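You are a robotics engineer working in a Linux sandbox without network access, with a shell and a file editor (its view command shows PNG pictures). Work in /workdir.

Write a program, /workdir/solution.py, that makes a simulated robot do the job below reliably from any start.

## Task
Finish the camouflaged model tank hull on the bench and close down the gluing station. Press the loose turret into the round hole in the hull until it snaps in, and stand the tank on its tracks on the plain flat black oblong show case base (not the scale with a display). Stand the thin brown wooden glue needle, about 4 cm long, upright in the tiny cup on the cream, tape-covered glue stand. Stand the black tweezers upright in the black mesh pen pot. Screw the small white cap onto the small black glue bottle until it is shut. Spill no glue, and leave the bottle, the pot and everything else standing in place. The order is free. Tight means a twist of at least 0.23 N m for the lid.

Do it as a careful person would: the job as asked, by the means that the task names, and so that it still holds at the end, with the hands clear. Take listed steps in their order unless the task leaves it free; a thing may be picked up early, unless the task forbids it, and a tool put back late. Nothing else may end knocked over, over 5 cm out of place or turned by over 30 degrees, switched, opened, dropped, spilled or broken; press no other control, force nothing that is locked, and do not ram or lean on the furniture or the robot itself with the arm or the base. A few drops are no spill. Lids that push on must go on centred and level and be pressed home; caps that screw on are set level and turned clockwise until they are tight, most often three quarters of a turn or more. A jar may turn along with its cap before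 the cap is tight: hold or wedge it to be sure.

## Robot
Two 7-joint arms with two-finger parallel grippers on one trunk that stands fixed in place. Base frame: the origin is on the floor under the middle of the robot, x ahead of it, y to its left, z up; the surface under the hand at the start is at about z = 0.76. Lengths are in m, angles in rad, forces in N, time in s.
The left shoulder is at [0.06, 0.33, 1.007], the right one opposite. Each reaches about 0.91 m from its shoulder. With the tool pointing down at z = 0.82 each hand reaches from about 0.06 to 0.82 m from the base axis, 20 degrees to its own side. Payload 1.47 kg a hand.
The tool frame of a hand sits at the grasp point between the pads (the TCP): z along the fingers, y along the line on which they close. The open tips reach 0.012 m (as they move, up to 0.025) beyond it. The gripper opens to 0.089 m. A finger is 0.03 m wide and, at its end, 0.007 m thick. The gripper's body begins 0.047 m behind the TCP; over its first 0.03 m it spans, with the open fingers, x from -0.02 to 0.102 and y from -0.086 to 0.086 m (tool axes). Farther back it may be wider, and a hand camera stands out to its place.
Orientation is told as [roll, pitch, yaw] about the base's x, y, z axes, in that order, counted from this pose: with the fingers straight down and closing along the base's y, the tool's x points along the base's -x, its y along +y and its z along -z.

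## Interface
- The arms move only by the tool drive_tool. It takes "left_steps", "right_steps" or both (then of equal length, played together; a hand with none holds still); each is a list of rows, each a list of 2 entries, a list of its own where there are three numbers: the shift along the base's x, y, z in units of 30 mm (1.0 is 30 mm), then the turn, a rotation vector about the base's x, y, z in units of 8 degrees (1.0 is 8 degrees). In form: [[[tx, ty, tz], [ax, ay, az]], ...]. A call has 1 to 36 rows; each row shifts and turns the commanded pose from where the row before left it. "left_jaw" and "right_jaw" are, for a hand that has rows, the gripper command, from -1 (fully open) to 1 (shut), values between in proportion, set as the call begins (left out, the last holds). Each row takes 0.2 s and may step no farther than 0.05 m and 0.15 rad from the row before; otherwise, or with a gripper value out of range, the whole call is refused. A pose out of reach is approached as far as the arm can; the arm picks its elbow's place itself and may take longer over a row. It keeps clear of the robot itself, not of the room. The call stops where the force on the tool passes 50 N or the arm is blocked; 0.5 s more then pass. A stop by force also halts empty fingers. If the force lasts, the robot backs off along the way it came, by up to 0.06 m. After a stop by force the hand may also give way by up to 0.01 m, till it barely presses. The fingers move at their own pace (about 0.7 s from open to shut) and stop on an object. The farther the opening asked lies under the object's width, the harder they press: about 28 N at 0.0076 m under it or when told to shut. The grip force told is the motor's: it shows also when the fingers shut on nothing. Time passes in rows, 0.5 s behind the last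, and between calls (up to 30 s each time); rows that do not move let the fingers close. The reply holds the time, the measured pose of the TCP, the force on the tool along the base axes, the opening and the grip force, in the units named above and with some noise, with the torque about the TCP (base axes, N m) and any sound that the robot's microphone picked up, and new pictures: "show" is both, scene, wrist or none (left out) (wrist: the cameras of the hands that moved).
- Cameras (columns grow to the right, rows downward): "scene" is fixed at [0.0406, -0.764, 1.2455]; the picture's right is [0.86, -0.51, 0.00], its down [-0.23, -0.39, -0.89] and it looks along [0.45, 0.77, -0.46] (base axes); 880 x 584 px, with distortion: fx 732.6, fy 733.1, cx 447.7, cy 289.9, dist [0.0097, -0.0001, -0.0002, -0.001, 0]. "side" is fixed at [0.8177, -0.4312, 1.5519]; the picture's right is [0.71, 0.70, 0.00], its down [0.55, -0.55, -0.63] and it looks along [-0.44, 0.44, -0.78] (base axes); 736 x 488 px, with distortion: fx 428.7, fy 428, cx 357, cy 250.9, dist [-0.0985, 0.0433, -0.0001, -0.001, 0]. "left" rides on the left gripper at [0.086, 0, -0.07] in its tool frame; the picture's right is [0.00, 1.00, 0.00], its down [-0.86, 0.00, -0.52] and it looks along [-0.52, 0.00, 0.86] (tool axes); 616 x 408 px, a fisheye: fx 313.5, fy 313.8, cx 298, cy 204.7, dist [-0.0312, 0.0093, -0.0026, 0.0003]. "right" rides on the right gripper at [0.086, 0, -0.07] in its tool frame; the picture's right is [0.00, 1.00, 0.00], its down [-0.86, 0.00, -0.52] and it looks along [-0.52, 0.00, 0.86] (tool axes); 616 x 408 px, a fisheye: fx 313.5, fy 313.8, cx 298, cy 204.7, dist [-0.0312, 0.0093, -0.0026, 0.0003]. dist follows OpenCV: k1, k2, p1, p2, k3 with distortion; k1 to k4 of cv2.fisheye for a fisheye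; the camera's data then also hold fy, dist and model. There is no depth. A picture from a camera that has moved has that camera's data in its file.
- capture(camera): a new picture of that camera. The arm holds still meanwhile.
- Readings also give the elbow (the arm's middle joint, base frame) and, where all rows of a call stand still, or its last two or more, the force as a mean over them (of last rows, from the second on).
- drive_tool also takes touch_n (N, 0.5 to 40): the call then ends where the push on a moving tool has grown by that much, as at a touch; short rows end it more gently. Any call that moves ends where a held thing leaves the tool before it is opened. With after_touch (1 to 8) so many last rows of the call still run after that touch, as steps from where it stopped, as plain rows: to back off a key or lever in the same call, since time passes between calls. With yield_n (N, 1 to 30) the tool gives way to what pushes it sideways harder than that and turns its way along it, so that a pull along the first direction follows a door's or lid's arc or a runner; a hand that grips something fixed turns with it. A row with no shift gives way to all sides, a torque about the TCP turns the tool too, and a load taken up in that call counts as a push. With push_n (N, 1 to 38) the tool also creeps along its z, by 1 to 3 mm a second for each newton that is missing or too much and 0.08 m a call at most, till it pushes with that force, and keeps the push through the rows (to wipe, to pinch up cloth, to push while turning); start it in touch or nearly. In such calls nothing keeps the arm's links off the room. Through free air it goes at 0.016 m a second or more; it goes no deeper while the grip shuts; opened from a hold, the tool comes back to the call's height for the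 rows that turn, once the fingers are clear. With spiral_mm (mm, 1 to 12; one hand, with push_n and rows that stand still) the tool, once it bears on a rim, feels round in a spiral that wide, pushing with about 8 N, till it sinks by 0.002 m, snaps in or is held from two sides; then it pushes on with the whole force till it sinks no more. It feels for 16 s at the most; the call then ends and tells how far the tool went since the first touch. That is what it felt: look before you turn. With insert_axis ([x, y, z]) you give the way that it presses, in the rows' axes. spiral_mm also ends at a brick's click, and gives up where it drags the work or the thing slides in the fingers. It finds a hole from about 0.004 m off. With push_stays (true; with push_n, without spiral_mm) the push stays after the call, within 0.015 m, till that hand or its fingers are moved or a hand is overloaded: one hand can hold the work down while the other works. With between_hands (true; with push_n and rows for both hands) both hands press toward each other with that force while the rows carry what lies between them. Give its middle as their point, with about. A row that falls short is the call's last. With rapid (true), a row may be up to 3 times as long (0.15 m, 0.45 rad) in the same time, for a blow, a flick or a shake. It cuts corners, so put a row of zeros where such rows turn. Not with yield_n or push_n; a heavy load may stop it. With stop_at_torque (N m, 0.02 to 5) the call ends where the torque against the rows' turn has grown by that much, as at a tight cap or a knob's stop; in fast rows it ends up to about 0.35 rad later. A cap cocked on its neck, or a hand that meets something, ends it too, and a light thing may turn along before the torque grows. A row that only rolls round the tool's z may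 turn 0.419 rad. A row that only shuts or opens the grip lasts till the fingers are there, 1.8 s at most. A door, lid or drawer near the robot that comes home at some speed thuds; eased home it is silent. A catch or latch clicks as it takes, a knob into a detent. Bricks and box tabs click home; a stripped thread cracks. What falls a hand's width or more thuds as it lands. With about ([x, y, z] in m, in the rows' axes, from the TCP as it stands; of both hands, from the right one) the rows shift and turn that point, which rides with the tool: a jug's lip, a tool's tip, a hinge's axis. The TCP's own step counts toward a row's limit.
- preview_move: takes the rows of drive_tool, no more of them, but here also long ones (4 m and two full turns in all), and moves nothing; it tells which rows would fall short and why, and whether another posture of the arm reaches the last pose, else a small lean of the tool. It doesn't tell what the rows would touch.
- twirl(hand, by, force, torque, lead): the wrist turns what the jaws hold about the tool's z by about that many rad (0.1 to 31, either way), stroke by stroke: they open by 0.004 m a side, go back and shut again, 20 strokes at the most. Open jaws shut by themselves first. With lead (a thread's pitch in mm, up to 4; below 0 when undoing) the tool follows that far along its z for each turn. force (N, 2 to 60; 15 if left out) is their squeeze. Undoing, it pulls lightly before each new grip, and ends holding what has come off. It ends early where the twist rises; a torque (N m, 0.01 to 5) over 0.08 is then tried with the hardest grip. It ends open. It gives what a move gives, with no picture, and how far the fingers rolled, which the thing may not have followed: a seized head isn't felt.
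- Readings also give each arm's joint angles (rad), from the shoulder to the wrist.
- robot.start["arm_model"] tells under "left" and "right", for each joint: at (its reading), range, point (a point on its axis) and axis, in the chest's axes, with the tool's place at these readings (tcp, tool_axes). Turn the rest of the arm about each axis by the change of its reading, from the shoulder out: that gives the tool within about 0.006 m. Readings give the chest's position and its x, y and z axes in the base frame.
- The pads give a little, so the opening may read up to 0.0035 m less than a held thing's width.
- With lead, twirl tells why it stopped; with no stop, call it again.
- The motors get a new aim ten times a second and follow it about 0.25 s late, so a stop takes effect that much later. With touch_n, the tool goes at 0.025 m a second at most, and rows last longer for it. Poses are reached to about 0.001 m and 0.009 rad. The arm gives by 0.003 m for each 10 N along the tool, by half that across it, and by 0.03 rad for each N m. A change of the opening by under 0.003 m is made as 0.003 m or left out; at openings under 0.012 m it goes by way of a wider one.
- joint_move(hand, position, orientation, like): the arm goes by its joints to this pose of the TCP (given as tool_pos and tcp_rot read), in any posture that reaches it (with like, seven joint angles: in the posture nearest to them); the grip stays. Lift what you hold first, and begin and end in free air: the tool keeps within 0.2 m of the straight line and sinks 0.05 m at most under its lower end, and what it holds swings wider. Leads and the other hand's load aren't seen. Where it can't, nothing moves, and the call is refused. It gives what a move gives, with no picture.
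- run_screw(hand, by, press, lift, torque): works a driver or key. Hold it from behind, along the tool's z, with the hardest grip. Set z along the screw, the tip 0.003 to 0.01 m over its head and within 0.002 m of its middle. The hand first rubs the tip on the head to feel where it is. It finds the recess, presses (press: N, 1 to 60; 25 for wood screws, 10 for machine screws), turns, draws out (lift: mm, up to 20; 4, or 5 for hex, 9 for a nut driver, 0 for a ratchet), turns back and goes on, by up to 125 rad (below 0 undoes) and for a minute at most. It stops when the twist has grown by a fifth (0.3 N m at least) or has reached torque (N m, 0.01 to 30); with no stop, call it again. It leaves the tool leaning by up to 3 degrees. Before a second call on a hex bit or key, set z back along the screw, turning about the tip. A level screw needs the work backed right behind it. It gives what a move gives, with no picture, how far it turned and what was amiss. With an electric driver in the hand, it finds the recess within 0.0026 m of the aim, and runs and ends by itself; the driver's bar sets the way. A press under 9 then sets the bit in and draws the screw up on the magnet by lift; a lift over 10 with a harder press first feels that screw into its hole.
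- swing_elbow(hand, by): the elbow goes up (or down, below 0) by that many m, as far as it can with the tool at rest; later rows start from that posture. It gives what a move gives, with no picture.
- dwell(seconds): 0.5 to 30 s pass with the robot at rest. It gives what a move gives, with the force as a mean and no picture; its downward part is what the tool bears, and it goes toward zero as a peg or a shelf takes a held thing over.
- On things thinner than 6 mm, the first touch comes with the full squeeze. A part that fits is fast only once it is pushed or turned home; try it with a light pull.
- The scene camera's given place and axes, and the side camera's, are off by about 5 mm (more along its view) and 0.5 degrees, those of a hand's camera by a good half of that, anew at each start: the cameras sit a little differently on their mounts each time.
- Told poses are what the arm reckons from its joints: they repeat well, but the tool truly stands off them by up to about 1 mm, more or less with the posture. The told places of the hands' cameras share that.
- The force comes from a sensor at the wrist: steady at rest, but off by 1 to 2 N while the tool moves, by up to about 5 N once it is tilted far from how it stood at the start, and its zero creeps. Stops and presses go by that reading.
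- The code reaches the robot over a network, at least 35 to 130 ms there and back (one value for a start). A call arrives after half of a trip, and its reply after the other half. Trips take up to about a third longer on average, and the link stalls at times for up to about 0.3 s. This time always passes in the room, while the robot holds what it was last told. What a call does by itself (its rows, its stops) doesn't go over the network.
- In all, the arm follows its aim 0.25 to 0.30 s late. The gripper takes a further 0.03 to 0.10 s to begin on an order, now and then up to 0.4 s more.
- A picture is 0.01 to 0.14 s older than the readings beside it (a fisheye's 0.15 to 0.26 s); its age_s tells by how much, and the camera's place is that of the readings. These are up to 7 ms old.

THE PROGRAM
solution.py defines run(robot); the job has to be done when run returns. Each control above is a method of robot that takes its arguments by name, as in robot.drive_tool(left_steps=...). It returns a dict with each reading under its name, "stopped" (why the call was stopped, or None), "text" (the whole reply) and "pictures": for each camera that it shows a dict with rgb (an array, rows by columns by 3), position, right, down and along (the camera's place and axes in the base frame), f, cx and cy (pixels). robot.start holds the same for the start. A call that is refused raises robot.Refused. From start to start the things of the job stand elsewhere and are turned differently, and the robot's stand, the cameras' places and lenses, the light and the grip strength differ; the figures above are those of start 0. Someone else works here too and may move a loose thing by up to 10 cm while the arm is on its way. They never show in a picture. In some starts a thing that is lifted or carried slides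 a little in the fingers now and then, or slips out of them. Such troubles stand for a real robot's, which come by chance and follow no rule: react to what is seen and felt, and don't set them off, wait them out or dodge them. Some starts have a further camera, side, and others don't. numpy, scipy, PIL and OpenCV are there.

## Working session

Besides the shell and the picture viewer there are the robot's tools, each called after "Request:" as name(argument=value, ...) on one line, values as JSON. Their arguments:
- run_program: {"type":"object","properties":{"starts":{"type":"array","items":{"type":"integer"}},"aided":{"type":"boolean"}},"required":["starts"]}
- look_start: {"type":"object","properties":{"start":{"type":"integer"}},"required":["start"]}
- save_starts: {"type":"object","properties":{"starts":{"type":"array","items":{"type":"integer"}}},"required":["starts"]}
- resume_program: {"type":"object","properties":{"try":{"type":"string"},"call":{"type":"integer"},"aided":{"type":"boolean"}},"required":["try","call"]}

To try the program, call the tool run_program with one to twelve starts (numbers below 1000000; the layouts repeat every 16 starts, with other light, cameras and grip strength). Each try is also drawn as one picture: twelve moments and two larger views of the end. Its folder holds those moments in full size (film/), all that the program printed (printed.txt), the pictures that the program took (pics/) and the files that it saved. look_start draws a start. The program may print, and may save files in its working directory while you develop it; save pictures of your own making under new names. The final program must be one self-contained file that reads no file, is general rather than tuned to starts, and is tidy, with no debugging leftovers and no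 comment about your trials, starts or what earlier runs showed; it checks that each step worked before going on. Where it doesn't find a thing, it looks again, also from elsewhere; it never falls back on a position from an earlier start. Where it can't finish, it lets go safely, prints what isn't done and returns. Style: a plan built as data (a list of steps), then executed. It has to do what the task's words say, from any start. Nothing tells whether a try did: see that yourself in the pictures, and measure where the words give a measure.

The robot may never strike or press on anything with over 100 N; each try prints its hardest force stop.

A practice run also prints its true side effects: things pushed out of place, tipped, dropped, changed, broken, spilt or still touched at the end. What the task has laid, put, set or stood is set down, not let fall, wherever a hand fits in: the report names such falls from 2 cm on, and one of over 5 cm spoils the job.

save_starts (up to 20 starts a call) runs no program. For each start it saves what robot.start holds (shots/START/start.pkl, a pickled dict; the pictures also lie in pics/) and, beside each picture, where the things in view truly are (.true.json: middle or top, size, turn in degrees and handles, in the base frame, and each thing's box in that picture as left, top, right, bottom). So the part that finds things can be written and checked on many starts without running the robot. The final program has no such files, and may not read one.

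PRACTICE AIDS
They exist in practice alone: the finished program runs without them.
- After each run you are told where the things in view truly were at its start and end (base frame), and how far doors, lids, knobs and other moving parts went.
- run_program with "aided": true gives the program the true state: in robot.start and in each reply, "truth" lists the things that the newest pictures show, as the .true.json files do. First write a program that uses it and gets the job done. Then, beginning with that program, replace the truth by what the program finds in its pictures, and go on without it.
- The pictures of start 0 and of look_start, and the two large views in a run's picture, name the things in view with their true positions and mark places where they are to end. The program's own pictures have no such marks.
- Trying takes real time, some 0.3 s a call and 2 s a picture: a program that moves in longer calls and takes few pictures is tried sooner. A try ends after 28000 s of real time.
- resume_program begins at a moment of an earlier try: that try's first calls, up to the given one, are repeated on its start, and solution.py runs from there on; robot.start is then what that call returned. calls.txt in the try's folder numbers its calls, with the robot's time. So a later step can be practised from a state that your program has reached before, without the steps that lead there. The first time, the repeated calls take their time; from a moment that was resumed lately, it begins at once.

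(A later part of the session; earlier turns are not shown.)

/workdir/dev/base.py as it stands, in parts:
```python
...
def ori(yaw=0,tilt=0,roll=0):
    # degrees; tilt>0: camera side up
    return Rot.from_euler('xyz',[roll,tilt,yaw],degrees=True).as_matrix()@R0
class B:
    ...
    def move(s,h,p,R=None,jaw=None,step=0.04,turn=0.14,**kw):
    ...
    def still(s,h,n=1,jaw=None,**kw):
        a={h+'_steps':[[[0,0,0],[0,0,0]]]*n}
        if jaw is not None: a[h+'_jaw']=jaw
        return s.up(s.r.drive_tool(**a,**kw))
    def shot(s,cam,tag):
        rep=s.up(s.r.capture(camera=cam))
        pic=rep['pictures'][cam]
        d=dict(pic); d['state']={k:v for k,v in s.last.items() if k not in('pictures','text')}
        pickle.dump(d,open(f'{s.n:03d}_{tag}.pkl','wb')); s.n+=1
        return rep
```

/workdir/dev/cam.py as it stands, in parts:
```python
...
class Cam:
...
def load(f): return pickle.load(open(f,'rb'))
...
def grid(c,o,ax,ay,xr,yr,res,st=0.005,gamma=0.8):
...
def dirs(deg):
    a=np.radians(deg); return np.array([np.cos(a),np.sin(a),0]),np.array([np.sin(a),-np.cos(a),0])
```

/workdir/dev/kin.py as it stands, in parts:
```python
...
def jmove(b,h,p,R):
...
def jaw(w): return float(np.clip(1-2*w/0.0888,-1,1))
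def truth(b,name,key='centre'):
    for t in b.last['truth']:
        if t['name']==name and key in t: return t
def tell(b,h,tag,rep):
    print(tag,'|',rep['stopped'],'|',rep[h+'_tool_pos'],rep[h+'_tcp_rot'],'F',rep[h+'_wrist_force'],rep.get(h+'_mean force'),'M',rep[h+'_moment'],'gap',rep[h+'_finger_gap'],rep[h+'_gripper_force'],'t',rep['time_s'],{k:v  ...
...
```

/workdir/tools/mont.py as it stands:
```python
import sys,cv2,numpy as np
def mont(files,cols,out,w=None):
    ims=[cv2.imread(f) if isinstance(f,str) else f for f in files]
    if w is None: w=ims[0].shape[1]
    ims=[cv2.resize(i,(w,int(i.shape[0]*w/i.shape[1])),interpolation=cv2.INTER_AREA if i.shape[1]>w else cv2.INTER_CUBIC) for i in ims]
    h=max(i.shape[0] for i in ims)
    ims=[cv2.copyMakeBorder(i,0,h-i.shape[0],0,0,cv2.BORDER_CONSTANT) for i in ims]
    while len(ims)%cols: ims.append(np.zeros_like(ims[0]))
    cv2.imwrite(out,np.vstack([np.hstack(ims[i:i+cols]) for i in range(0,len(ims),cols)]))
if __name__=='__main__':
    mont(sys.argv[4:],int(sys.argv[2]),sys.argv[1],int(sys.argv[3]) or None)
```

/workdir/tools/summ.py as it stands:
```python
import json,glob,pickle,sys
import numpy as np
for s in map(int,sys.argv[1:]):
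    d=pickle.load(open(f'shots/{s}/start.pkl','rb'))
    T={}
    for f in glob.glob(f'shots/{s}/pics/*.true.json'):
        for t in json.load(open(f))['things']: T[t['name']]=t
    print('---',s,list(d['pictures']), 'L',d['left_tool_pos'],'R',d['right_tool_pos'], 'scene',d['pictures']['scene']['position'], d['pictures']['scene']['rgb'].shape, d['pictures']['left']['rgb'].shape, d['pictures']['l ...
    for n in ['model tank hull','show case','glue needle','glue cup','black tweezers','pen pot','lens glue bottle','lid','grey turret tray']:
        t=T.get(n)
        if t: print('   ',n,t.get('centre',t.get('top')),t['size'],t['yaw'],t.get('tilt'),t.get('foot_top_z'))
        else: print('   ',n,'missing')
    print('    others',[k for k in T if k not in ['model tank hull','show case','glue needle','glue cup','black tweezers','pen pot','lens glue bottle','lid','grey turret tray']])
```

View /workdir/start0/pics/000_scene.png

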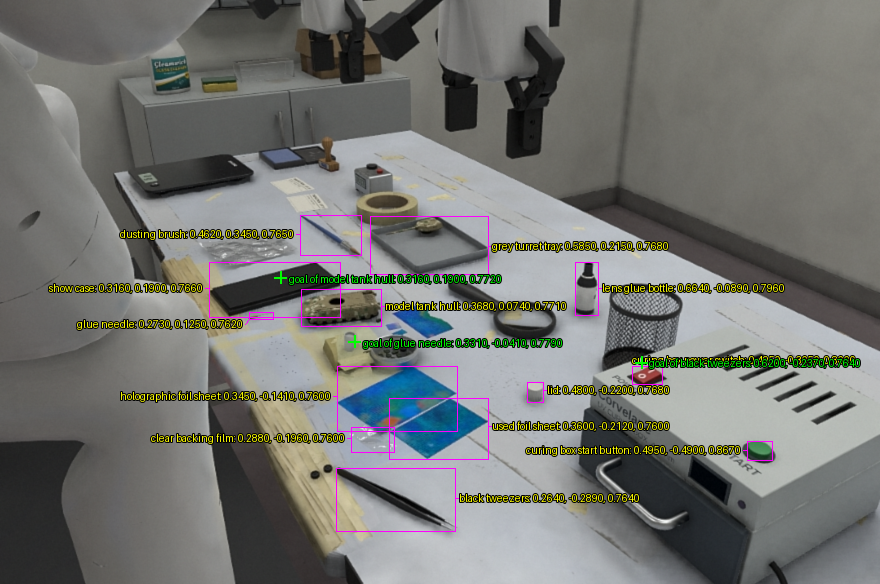

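```bash
cd /workdir; ls runs/002_start0 runs/003_start0 runs/006_start0 runs/007_start0; python tools/mont.py view/a.png 2 616 shots/0/pics/000_left.png shots/0/pics/000_right.png shots/5/pics/000_left.png shots/5/pics/000_right.png; python tools/summ.py 0 1 2 3 4 5 6 7 8 9 10 11 12 13 14 15 | grep -v others | cut -c1-130
```

```text
runs/002_start0:
000_turret.pkl
001_turret2.pkl
002_turret3.pkl
003_hull.pkl
004_hull2.pkl
005_needle.pkl
006_needle2.pkl
007_cup.pkl
008_cup2.pkl
009_tweez.pkl
010_lid.pkl
011_bottle.pkl
012_sc1.pkl
013_pot.pkl
014_jaw.pkl
015_jaw.pkl
016_jaw.pkl
017_jaw.pkl
018_jaw.pkl
019_jaw.pkl
020_jaw.pkl
021_jaw.pkl
022_jaw.pkl
023_jaw.pkl
calls.txt
film
film.png
pics
printed.txt
solution.py

runs/003_start0:
000_calL.pkl
001_calL.pkl
002_calL.pkl
003_calL.pkl
004_calL.pkl
005_calL.pkl
006_calL.pkl
007_calL.pkl
008_calL.pkl
009_calR.pkl
010_calR.pkl
011_calR.pkl
012_calR.pkl
013_calR.pkl
014_calR.pkl
015_calR.pkl
016_calR.pkl
017_calR.pkl
calls.txt
film
film.png
pics
printed.txt
solution.py

runs/006_start0:
000_g90_-1.pkl
001_g90_0.pkl
002_g90_1.pkl
003_n90_0.6.pkl
004_n90_-1.pkl
005_sc.pkl
006_g0_-1.pkl
007_g0_0.pkl
008_g0_1.pkl
009_n0_0.6.pkl
010_n0_-1.pkl
011_sc.pkl
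calls.txt
film
film.png
pics
printed.txt
solution.py

runs/007_start0:
000_pre.pkl
001_held.pkl
002_above.pkl
003_above.pkl
004_on.pkl
005_turn.pkl
006_turn.pkl
007_turn.pkl
008_turn.pkl
009_turn.pkl
010_turn.pkl
011_turn.pkl
012_turn.pkl
013_turn.pkl
014_turn.pkl
calls.txt
film
film.png
pics
printed.txt
solution.py
--- 0 ['scene', 'right', 'left', 'side'] L [0.4278, 0.1764, 1.07] R [0.3956, -0.2405, 1.0853] scene [ 0.0406 -0.764   1.2455] (584
    model tank hull [0.368, 0.074, 0.771] [0.05, 0.104, 0.022] -106.0 0 [0.76, 0.782]
    show case [0.316, 0.19, 0.766] [0.08, 0.17, 0.012] -86.0 0 [0.76, 0.772]
    glue needle [0.273, 0.125, 0.762] [0.004, 0.003, 0.035] -90.0 90 [0.76, 0.763]
    glue cup [0.331, -0.041, 0.779] [0.01, 0.01] -90.0 None None
    black tweezers [0.264, -0.289, 0.764] [0.14, 0.004, 0.009] -65.0 0 [0.76, 0.769]
    pen pot [0.62, -0.237, 0.764] [0.055, 0.055] 113.0 None None
    lens glue bottle [0.664, -0.089, 0.796] [0.027, 0.027, 0.073] 116.0 0 [0.76, 0.833]
    lid [0.48, -0.22, 0.768] [0.018, 0.018, 0.016] -90.0 0 [0.76, 0.776]
    grey turret tray [0.585, 0.215, 0.768] [0.17, 0.135, 0.016] -90.0 0 [0.76, 0.776]
--- 1 ['scene', 'right', 'left', 'side'] L [0.3818, 0.0869, 1.1155] R [0.3733, -0.2738, 1.0917] scene [1.0855 0.4047 1.1982] (584,
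    model tank hull [0.353, 0.042, 0.771] [0.05, 0.104, 0.022] -99.0 0 [0.76, 0.782]
    show case missing
    glue needle [0.273, 0.075, 0.762] [0.004, 0.003, 0.035] -90.0 90 [0.76, 0.763]
    glue cup [0.331, -0.091, 0.779] [0.01, 0.01] -90.0 None None
    black tweezers [0.227, -0.172, 0.764] [0.14, 0.004, 0.009] 82.0 0 [0.76, 0.769]
    pen pot [0.638, -0.321, 0.764] [0.055, 0.055] 98.0 None None
    lens glue bottle [0.622, -0.211, 0.796] [0.027, 0.027, 0.073] 130.0 0 [0.76, 0.833]
    lid [0.48, -0.27, 0.768] [0.018, 0.018, 0.016] -90.0 0 [0.76, 0.776]
    grey turret tray missing
--- 2 ['scene', 'right', 'left', 'side'] L [0.3467, 0.1826, 1.1184] R [0.4345, -0.1589, 1.0165] scene [0.7514 0.7419 1.1442] (584,
    model tank hull [0.396, 0.051, 0.771] [0.05, 0.104, 0.022] -95.0 0 [0.76, 0.782]
    show case missing
    glue needle [0.323, 0.125, 0.762] [0.004, 0.003, 0.035] -90.0 90 [0.76, 0.763]
    glue cup [0.381, -0.041, 0.779] [0.01, 0.01] -90.0 None None
    black tweezers [0.342, -0.275, 0.764] [0.14, 0.004, 0.009] -18.0 0 [0.76, 0.769]
    pen pot [0.607, -0.259, 0.764] [0.055, 0.055] 80.0 None None
    lens glue bottle [0.489, 0.08, 0.796] [0.027, 0.027, 0.073] 86.0 0 [0.76, 0.833]
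    lid [0.53, -0.22, 0.768] [0.018, 0.018, 0.016] -90.0 0 [0.76, 0.776]
    grey turret tray missing
--- 3 ['scene', 'right', 'left', 'side'] L [0.4232, 0.1875, 1.0747] R [0.4318, -0.1669, 1.0427] scene [ 1.5297 -0.0859  1.3796] (5
    model tank hull [0.365, 0.127, 0.771] [0.05, 0.104, 0.022] 93.0 0 [0.76, 0.782]
    show case missing
    glue needle [0.273, 0.125, 0.762] [0.004, 0.003, 0.035] -90.0 90 [0.76, 0.763]
    glue cup [0.331, -0.041, 0.779] [0.01, 0.01] -90.0 None None
    black tweezers [0.227, -0.122, 0.764] [0.14, 0.004, 0.009] 82.0 0 [0.76, 0.769]
    pen pot [0.651, -0.196, 0.764] [0.055, 0.055] -66.0 None None
    lens glue bottle [0.438, -0.199, 0.796] [0.027, 0.027, 0.073] -17.0 0 [0.76, 0.833]
    lid [0.48, -0.22, 0.768] [0.018, 0.018, 0.016] -90.0 0 [0.76, 0.776]
    grey turret tray missing
--- 4 ['scene', 'right', 'left', 'side'] L [0.374, 0.1143, 1.1123] R [0.3412, -0.1925, 1.1181] scene [ 0.8317 -0.6622  1.235 ] (58
    model tank hull [0.409, 0.103, 0.771] [0.05, 0.104, 0.022] 19.0 0 [0.76, 0.782]
    show case [0.38, 0.22, 0.766] [0.08, 0.17, 0.012] -90.0 0 [0.76, 0.772]
    glue needle [0.323, 0.125, 0.762] [0.004, 0.003, 0.035] -90.0 90 [0.76, 0.763]
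    glue cup [0.381, -0.041, 0.779] [0.01, 0.01] -90.0 None None
    black tweezers [0.318, -0.26, 0.764] [0.14, 0.004, 0.009] 175.0 0 [0.76, 0.769]
    pen pot [0.637, -0.195, 0.764] [0.055, 0.055] -162.0 None None
    lens glue bottle [0.544, -0.172, 0.796] [0.027, 0.027, 0.073] -138.0 0 [0.76, 0.833]
    lid missing
    grey turret tray missing
--- 5 ['scene', 'right', 'left', 'side'] L [0.4155, 0.2036, 1.034] R [0.3727, -0.1181, 1.0892] scene [ 1.0493 -0.5075  1.1757] (58
    model tank hull [0.396, 0.101, 0.771] [0.05, 0.104, 0.022] -95.0 0 [0.76, 0.782]
    show case [0.312, 0.234, 0.766] [0.08, 0.17, 0.012] -99.0 0 [0.76, 0.772]
    glue needle [0.323, 0.175, 0.762] [0.004, 0.003, 0.035] -90.0 90 [0.76, 0.763]
    glue cup [0.381, 0.009, 0.779] [0.01, 0.01] -90.0 None None
    black tweezers [0.314, -0.24, 0.764] [0.14, 0.004, 0.009] -115.0 0 [0.76, 0.769]
    pen pot [0.637, -0.186, 0.764] [0.055, 0.055] 156.0 None None
    lens glue bottle [0.479, -0.094, 0.796] [0.027, 0.027, 0.073] 20.0 0 [0.76, 0.833]
    lid missing
    grey turret tray missing
--- 6 ['scene', 'right', 'left', 'side'] L [0.3615, 0.1504, 1.0944] R [0.3751, -0.1133, 1.0701] scene [1.2129 0.1602 1.2764] (584,
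    model tank hull [0.51, 0.209, 0.771] [0.05, 0.104, 0.022] 6.0 0 [0.76, 0.782]
    show case missing
    glue needle [0.323, 0.175, 0.762] [0.004, 0.003, 0.035] -90.0 90 [0.76, 0.763]
    glue cup [0.381, 0.009, 0.779] [0.01, 0.01] -90.0 None None
    black tweezers [0.277, -0.072, 0.764] [0.14, 0.004, 0.009] 82.0 0 [0.76, 0.769]
    pen pot [0.687, -0.173, 0.764] [0.055, 0.055] 41.0 None None
    lens glue bottle [0.41, -0.243, 0.796] [0.027, 0.027, 0.073] -116.0 0 [0.76, 0.833]
    lid missing
    grey turret tray missing
--- 7 ['scene', 'right', 'left', 'side'] L [0.3512, 0.1736, 1.1117] R [0.5333, -0.2705, 1.0116] scene [ 1.1702 -0.1202  1.1717] (5
    model tank hull [0.371, 0.128, 0.771] [0.05, 0.104, 0.022] 101.0 0 [0.76, 0.782]
    show case missing
    glue needle [0.273, 0.125, 0.762] [0.004, 0.003, 0.035] -90.0 90 [0.76, 0.763]
    glue cup [0.331, -0.041, 0.779] [0.01, 0.01] -90.0 None None
    black tweezers [0.227, -0.122, 0.764] [0.14, 0.004, 0.009] 82.0 0 [0.76, 0.769]
    pen pot [0.626, -0.185, 0.809] [0.08, 0.08, 0.098] -172.0 0 [0.76, 0.858]
    lens glue bottle [0.454, -0.16, 0.796] [0.027, 0.027, 0.073] 66.0 0 [0.76, 0.833]
    lid [0.48, -0.22, 0.768] [0.018, 0.018, 0.016] -90.0 0 [0.76, 0.776]
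    grey turret tray missing
--- 8 ['scene', 'right', 'left', 'side'] L [0.442, 0.1359, 1.0433] R [0.5115, -0.304, 1.0338] scene [1.2685 0.1434 1.1186] (584, 8
    model tank hull [0.437, 0.104, 0.771] [0.05, 0.104, 0.022] -124.0 0 [0.76, 0.782]
    show case [0.38, 0.22, 0.766] [0.08, 0.17, 0.012] -90.0 0 [0.76, 0.772]
    glue needle [0.323, 0.125, 0.762] [0.004, 0.003, 0.035] -90.0 90 [0.76, 0.763]
    glue cup [0.381, -0.041, 0.779] [0.01, 0.01] -90.0 None None
    black tweezers [0.297, -0.295, 0.764] [0.14, 0.004, 0.009] -30.0 0 [0.76, 0.769]
    pen pot [0.682, -0.25, 0.809] [0.08, 0.08, 0.098] -135.0 0 [0.76, 0.858]
    lens glue bottle [0.539, -0.264, 0.796] [0.027, 0.027, 0.073] -6.0 0 [0.76, 0.833]
    lid [0.53, -0.22, 0.768] [0.018, 0.018, 0.016] -90.0 0 [0.76, 0.776]
    grey turret tray missing
--- 9 ['scene', 'right', 'left', 'side'] L [0.3797, 0.0947, 1.1039] R [0.4578, -0.2275, 1.0165] scene [0.829  0.7622 1.1213] (584,
    model tank hull [0.413, 0.074, 0.771] [0.05, 0.104, 0.022] -10.0 0 [0.76, 0.782]
    show case missing
    glue needle [0.323, 0.125, 0.762] [0.004, 0.003, 0.035] -90.0 90 [0.76, 0.763]
    glue cup [0.381, -0.041, 0.779] [0.01, 0.01] -90.0 None None
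    black tweezers [0.321, -0.26, 0.764] [0.14, 0.004, 0.009] -177.0 0 [0.76, 0.769]
    pen pot [0.696, -0.252, 0.764] [0.055, 0.055] -102.0 None None
    lens glue bottle [0.555, -0.163, 0.796] [0.027, 0.027, 0.073] 74.0 0 [0.76, 0.833]
    lid [0.53, -0.22, 0.768] [0.018, 0.018, 0.016] -90.0 0 [0.76, 0.776]
    grey turret tray missing
--- 10 ['scene', 'right', 'left', 'side'] L [0.4448, 0.2357, 1.0233] R [0.4357, -0.1573, 1.0702] scene [ 0.5132 -0.7608  1.2814] (
    model tank hull [0.331, 0.148, 0.771] [0.05, 0.104, 0.022] 165.0 0 [0.76, 0.782]
    show case [0.316, 0.278, 0.766] [0.08, 0.17, 0.012] -92.0 0 [0.76, 0.772]
    glue needle [0.273, 0.175, 0.762] [0.004, 0.003, 0.035] -90.0 90 [0.76, 0.763]
    glue cup [0.331, 0.009, 0.779] [0.01, 0.01] -90.0 None None
    black tweezers [0.227, -0.072, 0.764] [0.14, 0.004, 0.009] 82.0 0 [0.76, 0.769]
    pen pot [0.654, -0.178, 0.764] [0.055, 0.055] -148.0 None None
    lens glue bottle [0.528, -0.121, 0.796] [0.027, 0.027, 0.073] 156.0 0 [0.76, 0.833]
    lid [0.48, -0.17, 0.768] [0.018, 0.018, 0.016] -90.0 0 [0.76, 0.776]
    grey turret tray [0.585, 0.265, 0.768] [0.17, 0.135, 0.016] -90.0 0 [0.76, 0.776]
--- 11 ['scene', 'right', 'left', 'side'] L [0.3692, 0.1311, 1.0831] R [0.4632, -0.2782, 1.0334] scene [0.9704 0.5787 1.1472] (584
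    model tank hull [0.33, 0.09, 0.771] [0.05, 0.104, 0.022] 14.0 0 [0.76, 0.782]
    show case missing
    glue needle [0.273, 0.125, 0.762] [0.004, 0.003, 0.035] -90.0 90 [0.76, 0.763]
    glue cup [0.331, -0.041, 0.779] [0.01, 0.01] -90.0 None None
    black tweezers [0.242, -0.299, 0.764] [0.14, 0.004, 0.009] -58.0 0 [0.76, 0.769]
    pen pot [0.637, -0.231, 0.809] [0.08, 0.08, 0.098] 59.0 0 [0.76, 0.858]
    lens glue bottle [0.25, -0.127, 0.796] [0.027, 0.027, 0.073] 81.0 0 [0.76, 0.833]
    lid [0.48, -0.22, 0.768] [0.018, 0.018, 0.016] -90.0 0 [0.76, 0.776]
    grey turret tray missing
--- 12 ['scene', 'right', 'left', 'side'] L [0.431, 0.1671, 1.0512] R [0.408, -0.219, 1.0781] scene [0.9617 0.5709 1.2898] (584, 8
    model tank hull [0.346, 0.051, 0.771] [0.05, 0.104, 0.022] -95.0 0 [0.76, 0.782]
    show case [0.35, 0.203, 0.766] [0.08, 0.17, 0.012] -178.0 0 [0.76, 0.772]
    glue needle [0.273, 0.125, 0.762] [0.004, 0.003, 0.035] -90.0 90 [0.76, 0.763]
    glue cup [0.331, -0.041, 0.779] [0.01, 0.01] -90.0 None None
    black tweezers [0.225, -0.147, 0.764] [0.14, 0.004, 0.009] 126.0 0 [0.76, 0.769]
    pen pot [0.636, -0.247, 0.764] [0.055, 0.055] -118.0 None None
    lens glue bottle [0.615, -0.161, 0.796] [0.027, 0.027, 0.073] 134.0 0 [0.76, 0.833]
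    lid [0.48, -0.22, 0.768] [0.018, 0.018, 0.016] -90.0 0 [0.76, 0.776]
    grey turret tray [0.585, 0.215, 0.768] [0.17, 0.135, 0.016] -90.0 0 [0.76, 0.776]
--- 13 ['scene', 'right', 'left', 'side'] L [0.4153, 0.2047, 1.0238] R [0.3649, -0.1418, 1.08] scene [1.1844 0.3101 1.1071] (584, 
    model tank hull [0.394, 0.142, 0.771] [0.05, 0.104, 0.022] 180.0 0 [0.76, 0.782]
    show case [0.306, 0.272, 0.766] [0.08, 0.17, 0.012] -76.0 0 [0.76, 0.772]
    glue needle [0.273, 0.175, 0.762] [0.004, 0.003, 0.035] -90.0 90 [0.76, 0.763]
    glue cup [0.331, 0.009, 0.779] [0.01, 0.01] -90.0 None None
    black tweezers [0.319, -0.256, 0.764] [0.14, 0.004, 0.009] -10.0 0 [0.76, 0.769]
    pen pot [0.635, -0.199, 0.764] [0.055, 0.055] 160.0 None None
    lens glue bottle [0.513, -0.223, 0.796] [0.027, 0.027, 0.073] -59.0 0 [0.76, 0.833]
    lid missing
    grey turret tray [0.585, 0.265, 0.768] [0.17, 0.135, 0.016] -90.0 0 [0.76, 0.776]
--- 14 ['scene', 'right', 'left', 'side'] L [0.4456, 0.1256, 1.04] R [0.3646, -0.1431, 1.0789] scene [1.068  0.3111 1.2806] (584, 
    model tank hull [0.43, 0.169, 0.771] [0.05, 0.104, 0.022] 161.0 0 [0.76, 0.782]
    show case missing
    glue needle [0.273, 0.175, 0.762] [0.004, 0.003, 0.035] -90.0 90 [0.76, 0.763]
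    glue cup [0.331, 0.009, 0.779] [0.01, 0.01] -90.0 None None
    black tweezers [0.201, -0.209, 0.764] [0.14, 0.004, 0.009] -85.0 0 [0.76, 0.769]
    pen pot [0.583, -0.211, 0.764] [0.055, 0.055] 180.0 None None
    lens glue bottle [0.413, -0.244, 0.796] [0.027, 0.027, 0.073] 124.0 0 [0.76, 0.833]
    lid missing
    grey turret tray missing
--- 15 ['scene', 'right', 'left', 'side'] L [0.4455, 0.1254, 1.0272] R [0.3952, -0.2409, 1.0735] scene [0.9029 0.5254 1.2851] (584
    model tank hull [0.426, 0.087, 0.771] [0.05, 0.104, 0.022] -79.0 0 [0.76, 0.782]
    show case missing
    glue needle [0.273, 0.125, 0.762] [0.004, 0.003, 0.035] -90.0 90 [0.76, 0.763]
    glue cup [0.331, -0.041, 0.779] [0.01, 0.01] -90.0 None None
    black tweezers [0.278, -0.301, 0.764] [0.14, 0.004, 0.009] -85.0 0 [0.76, 0.769]
    pen pot [0.552, -0.252, 0.809] [0.08, 0.08, 0.098] 14.0 0 [0.76, 0.858]
    lens glue bottle [0.396, -0.309, 0.796] [0.027, 0.027, 0.073] -72.0 0 [0.76, 0.833]
    lid [0.48, -0.22, 0.768] [0.018, 0.018, 0.016] -90.0 0 [0.76, 0.776]
    grey turret tray [0.585, 0.215, 0.768] [0.17, 0.135, 0.016] -90.0 0 [0.76, 0.776]
```

View /workdir/view/a.png

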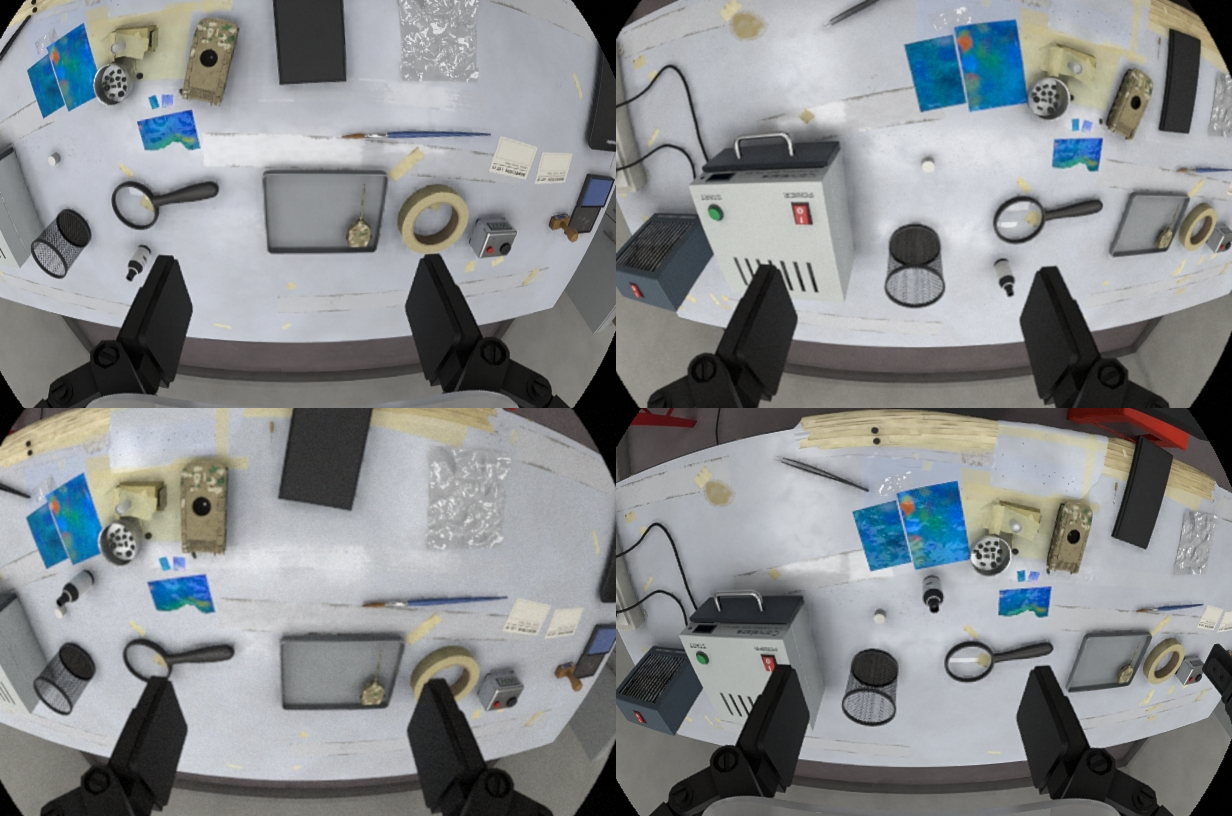

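```bash
cd /workdir; cat > /tmp/v.py <<'E'
import sys; sys.path.insert(0,'dev'); sys.path.insert(0,'tools')
from cam import *
from mont import mont
import glob
fs=sorted(glob.glob('runs/002_start0/00[0-8]*.pkl'))
mont([load(f)['rgb'][...,::-1].copy() for f in fs],3,'view/a.png',616)
for f in fs[:5]:
    d=load(f); print(f,d['state']['left_tool_pos'],d['state']['left_tcp_rot'],[t for t in d['state']['truth'] if 'turret' in t['name'] or 'hull' in t['name']])
E
python /tmp/v.py
```

```text
runs/002_start0/000_turret.pkl [0.5829, 0.2666, 0.8457] [0.0, 0.002, 0.0] [{'name': 'model tank hull', 'centre': [0.368, 0.074, 0.771], 'size': [0.05, 0.104, 0.022], 'yaw': -106.0, 'tilt': 0, 'foot_top_z': [0.76, 0.782]}, {'name': 'model turret', 'centre': [0.585, 0.267, 0.773], 'size': [0.036, 0.105, 0.018], 'yaw': -89.0, 'tilt': 0, 'foot_top_z': [0.764, 0.782]}, {'name': 'grey turret tray', 'centre': [0.585, 0.215, 0.768], 'size': [0.17, 0.135, 0.016], 'yaw': -90.0, 'tilt': 0, 'foot_top_z': [0.76, 0.776]}]
runs/002_start0/001_turret2.pkl [0.6132, 0.2668, 0.822] [0.003, 0.346, 0.0] [{'name': 'model tank hull', 'centre': [0.368, 0.074, 0.771], 'size': [0.05, 0.104, 0.022], 'yaw': -106.0, 'tilt': 0, 'foot_top_z': [0.76, 0.782]}, {'name': 'model turret', 'centre': [0.585, 0.267, 0.773], 'size': [0.036, 0.105, 0.018], 'yaw': -89.0, 'tilt': 0, 'foot_top_z': [0.764, 0.782]}, {'name': 'grey turret tray', 'centre': [0.585, 0.215, 0.768], 'size': [0.17, 0.135, 0.016], 'yaw': -90.0, 'tilt': 0, 'foot_top_z': [0.76, 0.776]}]
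runs/002_start0/002_turret3.pkl [0.5556, 0.2839, 0.8387] [-0.002, -0.435, -0.524] [{'name': 'model tank hull', 'centre': [0.368, 0.074, 0.771], 'size': [0.05, 0.104, 0.022], 'yaw': -106.0, 'tilt': 0, 'foot_top_z': [0.76, 0.782]}, {'name': 'model turret', 'centre': [0.585, 0.267, 0.773], 'size': [0.036, 0.105, 0.018], 'yaw': -89.0, 'tilt': 0, 'foot_top_z': [0.764, 0.782]}, {'name': 'grey turret tray', 'centre': [0.585, 0.215, 0.768], 'size': [0.17, 0.135, 0.016], 'yaw': -90.0, 'tilt': 0, 'foot_top_z': [0.76, 0.776]}]
runs/002_start0/003_hull.pkl [0.3656, 0.0742, 0.8502] [0.0, -0.002, 0.0] [{'name': 'model tank hull', 'centre': [0.368, 0.074, 0.771], 'size': [0.05, 0.104, 0.022], 'yaw': -106.0, 'tilt': 0, 'foot_top_z': [0.76, 0.782]}]
runs/002_start0/004_hull2.pkl [0.3398, 0.0906, 0.8431] [0.004, -0.433, -0.525] [{'name': 'model tank hull', 'centre': [0.368, 0.074, 0.771], 'size': [0.05, 0.104, 0.022], 'yaw': -106.0, 'tilt': 0, 'foot_top_z': [0.76, 0.782]}]
```

View /workdir/view/a.png

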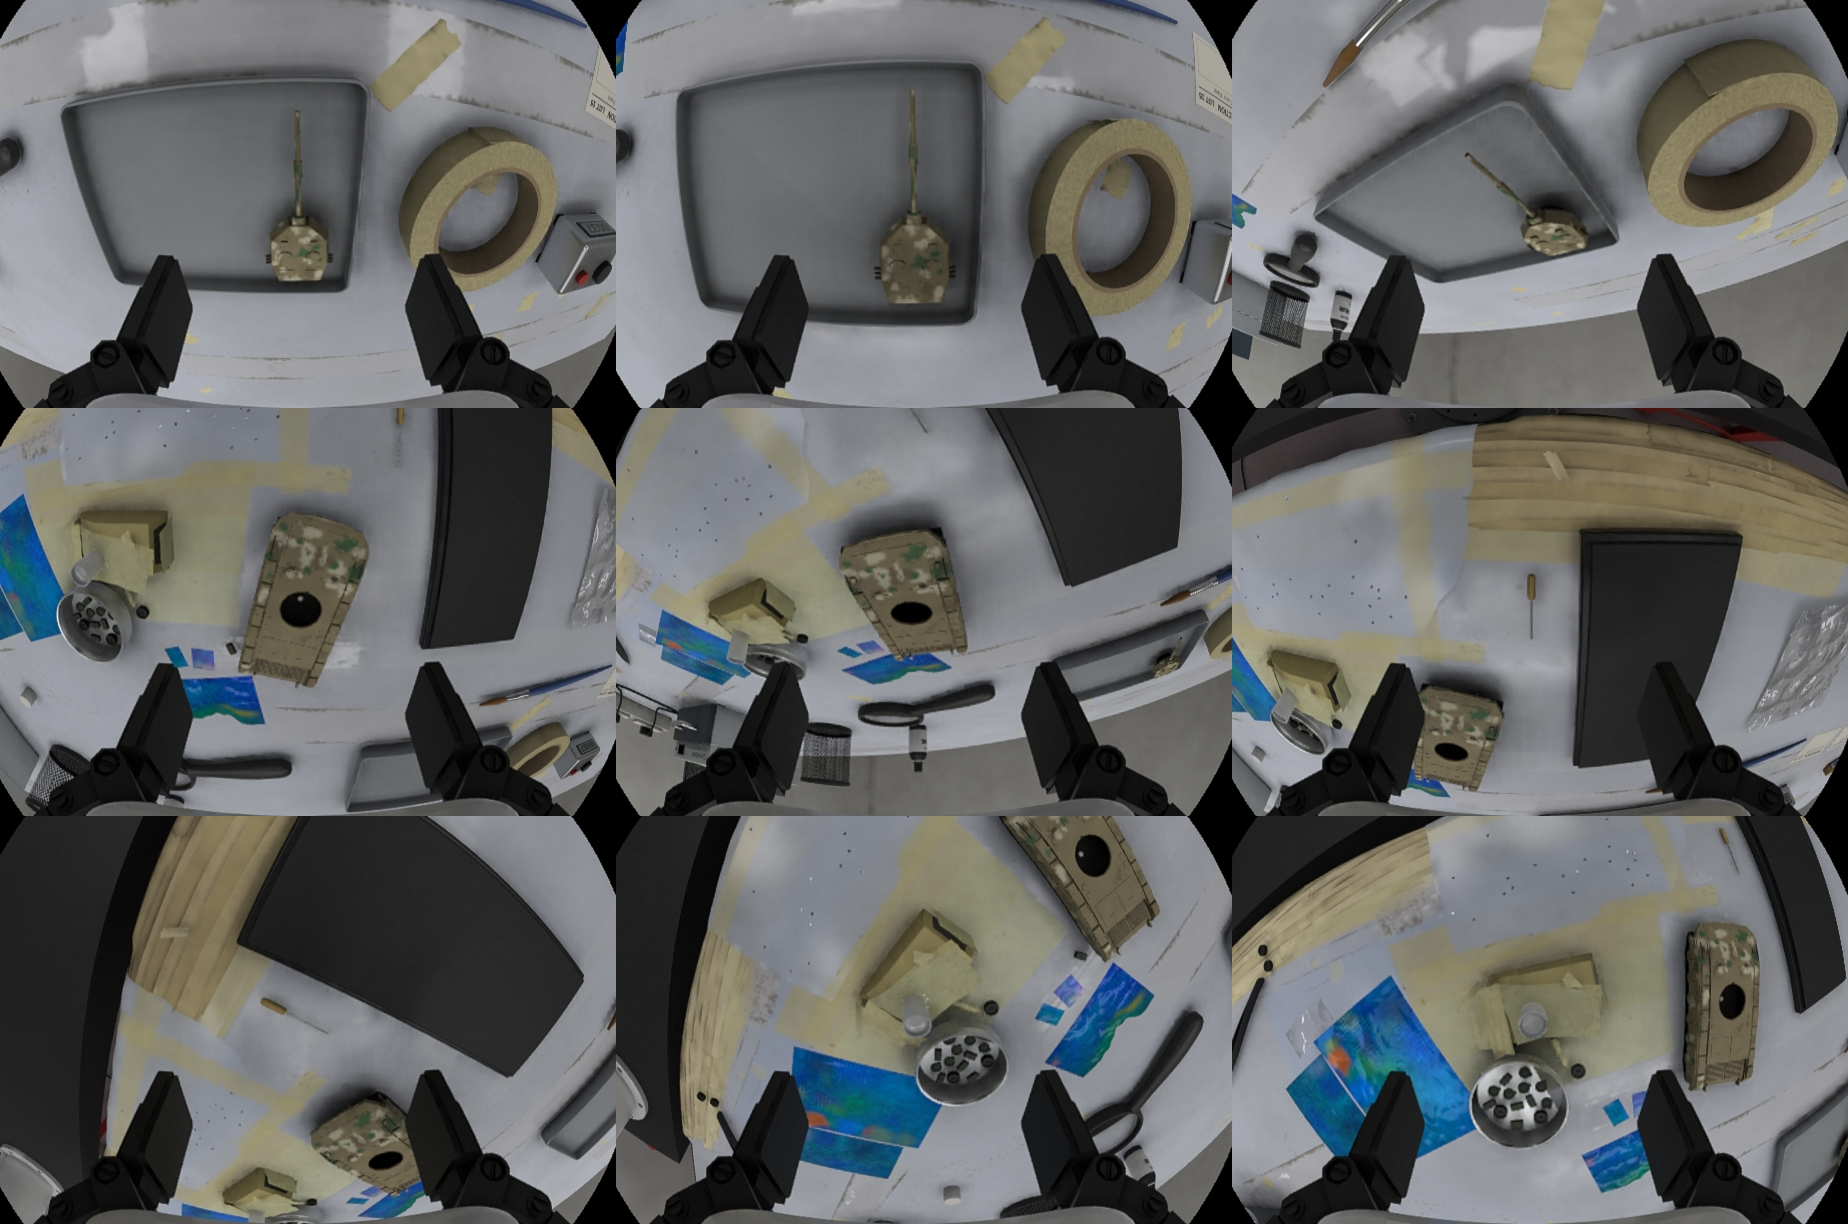

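```bash
cd /workdir; cat > /tmp/v.py <<'E'
import sys; sys.path.insert(0,'dev'); sys.path.insert(0,'tools')
from cam import *
from mont import mont
L=np.load('view/calL.npy')
ims=[]
c=Cam(load('runs/002_start0/001_turret2.pkl'),L); a,b=dirs(1)
ims.append(grid(c,[0.585,0.267,0.781],a,b,(-0.065,0.075),(-0.04,0.04),0.00015))
c=Cam(load('runs/002_start0/003_hull.pkl'),L); a,b=dirs(-16)
ims.append(grid(c,[0.368,0.074,0.780],a,b,(-0.065,0.075),(-0.04,0.04),0.00015))
c=Cam(load('runs/002_start0/000_turret.pkl'),L); a,b=dirs(1)
ims.append(grid(c,[0.585,0.267,0.781],a,b,(-0.065,0.075),(-0.04,0.04),0.00015))
c=Cam(load('runs/002_start0/008_cup2.pkl'),L); a,b=dirs(-16)
ims.append(grid(c,[0.368,0.074,0.780],a,b,(-0.065,0.075),(-0.04,0.04),0.00015))
mont([i[...,::-1].copy() for i in ims],2,'view/a.png')
E
python /tmp/v.py
```

```text
(no output)
```

View /workdir/view/a.png

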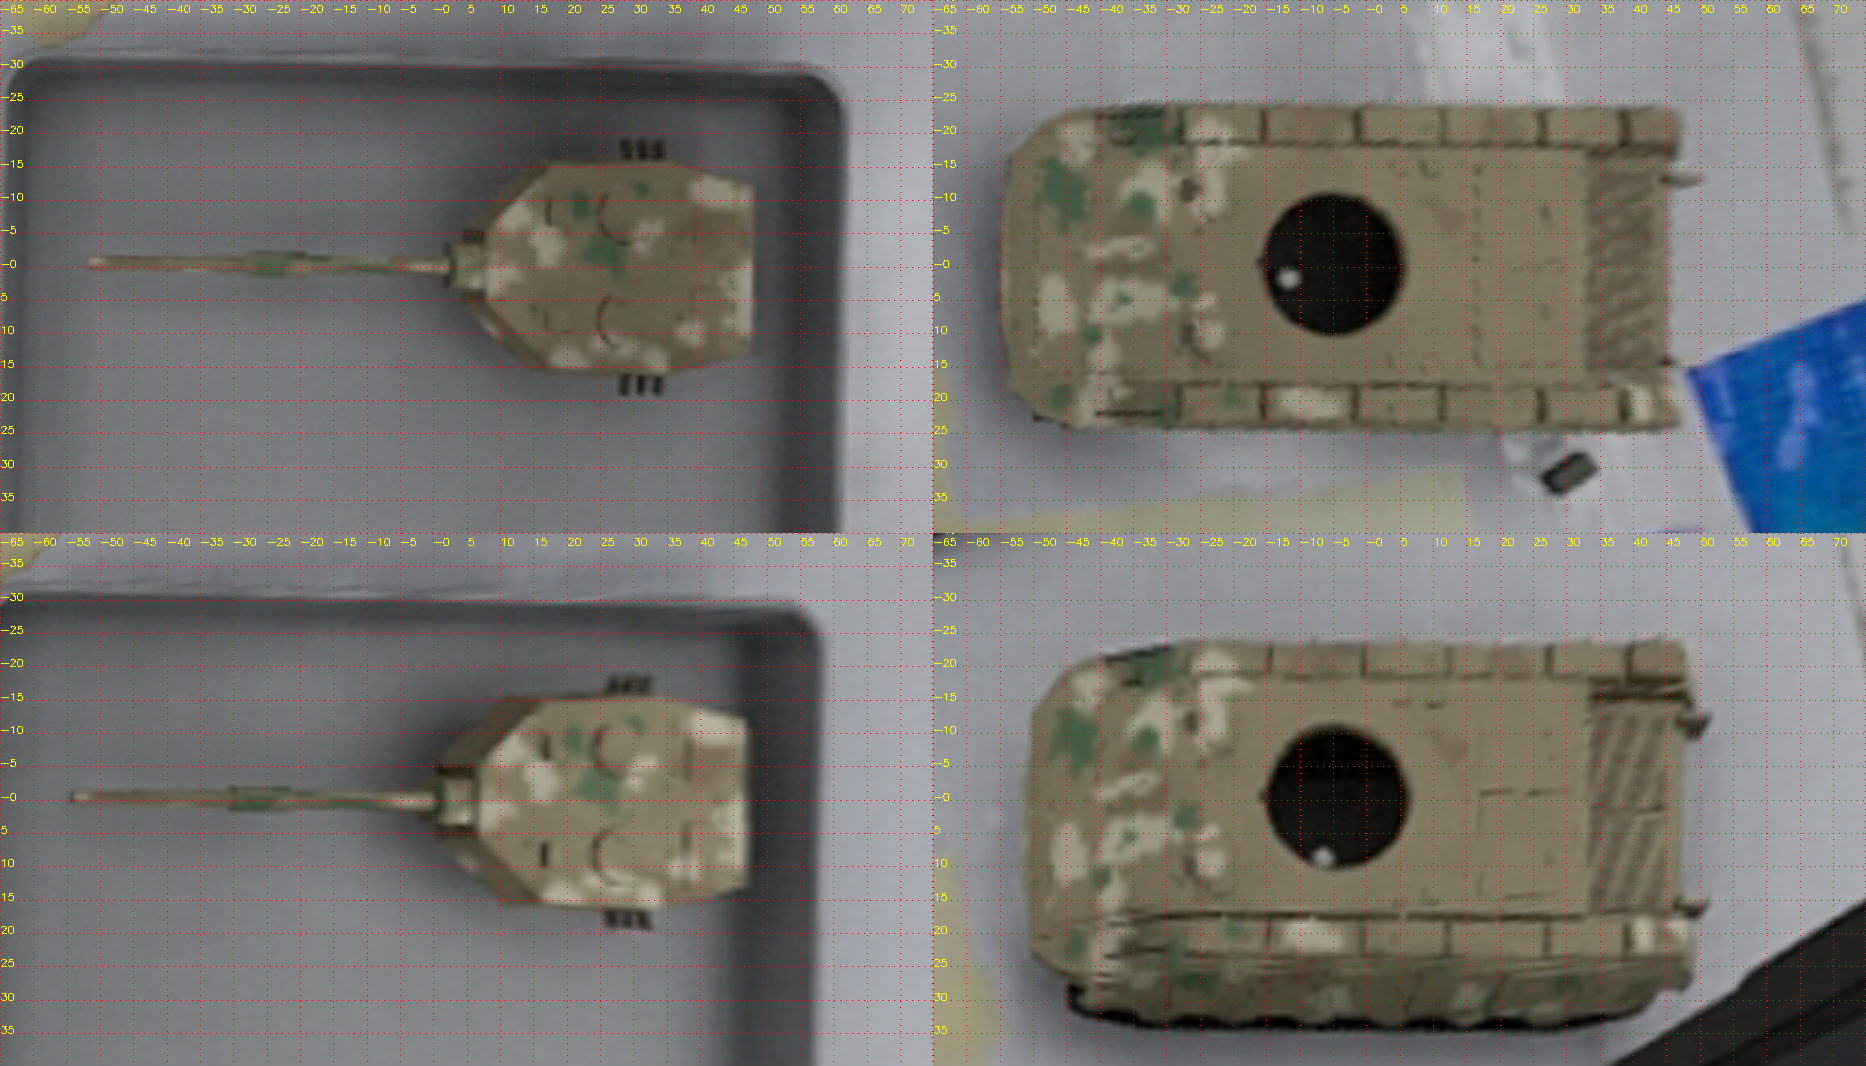

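```bash
cd /workdir; cat > dev/e6.py <<'E'
def look_R(campos,target,up=(0,0,1)):
    a=np.array(target,float)-campos; a/=np.linalg.norm(a); r=np.cross(a,up); r/=np.linalg.norm(r); d=np.cross(a,r)
    M=np.array([[0,1,0],[-0.857,0,-0.516],[-0.516,0,0.857]]).T
    R=np.stack([r,d,a],1)@M.T; U,_,V=np.linalg.svd(R); R=U@V
    return np.array(campos)-R@[0.086,0,-0.07],R
def run(robot):
    b=B(robot); h='left'
    jmove(b,'right',[0.35,-0.35,1.1],ori(0))
    R=ori(1); g=np.array([0.585+0.027,0.2675,0.7956])
    jmove(b,h,g+[0,0,0.08],R); b.still(h,1,jaw(0.046)); b.shot(h,'pre')
    b.move(h,g+[0,0,0.02],R); tell(b,h,'down',b.move(h,g,R,step=0.005,touch_n=4)); b.shot(h,'down')
    tell(b,h,'close',b.still(h,1,1.0)); b.shot(h,'held'); print(truth(b,'model turret'))
    b.move(h,g+[0,0,0.15],R); b.shot(h,'lift'); print(truth(b,'model turret'))
    jmove(b,h,[0.45,0.12,1.0],ori(0,0,-90)); b.shot(h,'side'); print(truth(b,'model turret'))
    P=np.array([0.45,0.12-0.025,1.0])
    for c in ([0.45,-0.04,1.0],[0.45,-0.01,1.08],[0.40,-0.03,1.03]):
        p,R=look_R(np.array(c),P+[0,0,0.04]); jmove(b,'right',p,R); b.shot('right','under'); print(truth(b,'model turret'))
    jmove(b,'right',[0.35,-0.35,1.1],ori(0))
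    jmove(b,h,[0.368,0.074,0.9],ori(-16)); b.shot(h,'above'); print(truth(b,'model turret'))
E
cat dev/base.py dev/kin.py dev/e6.py > solution.py
```

```text
(no output)
```

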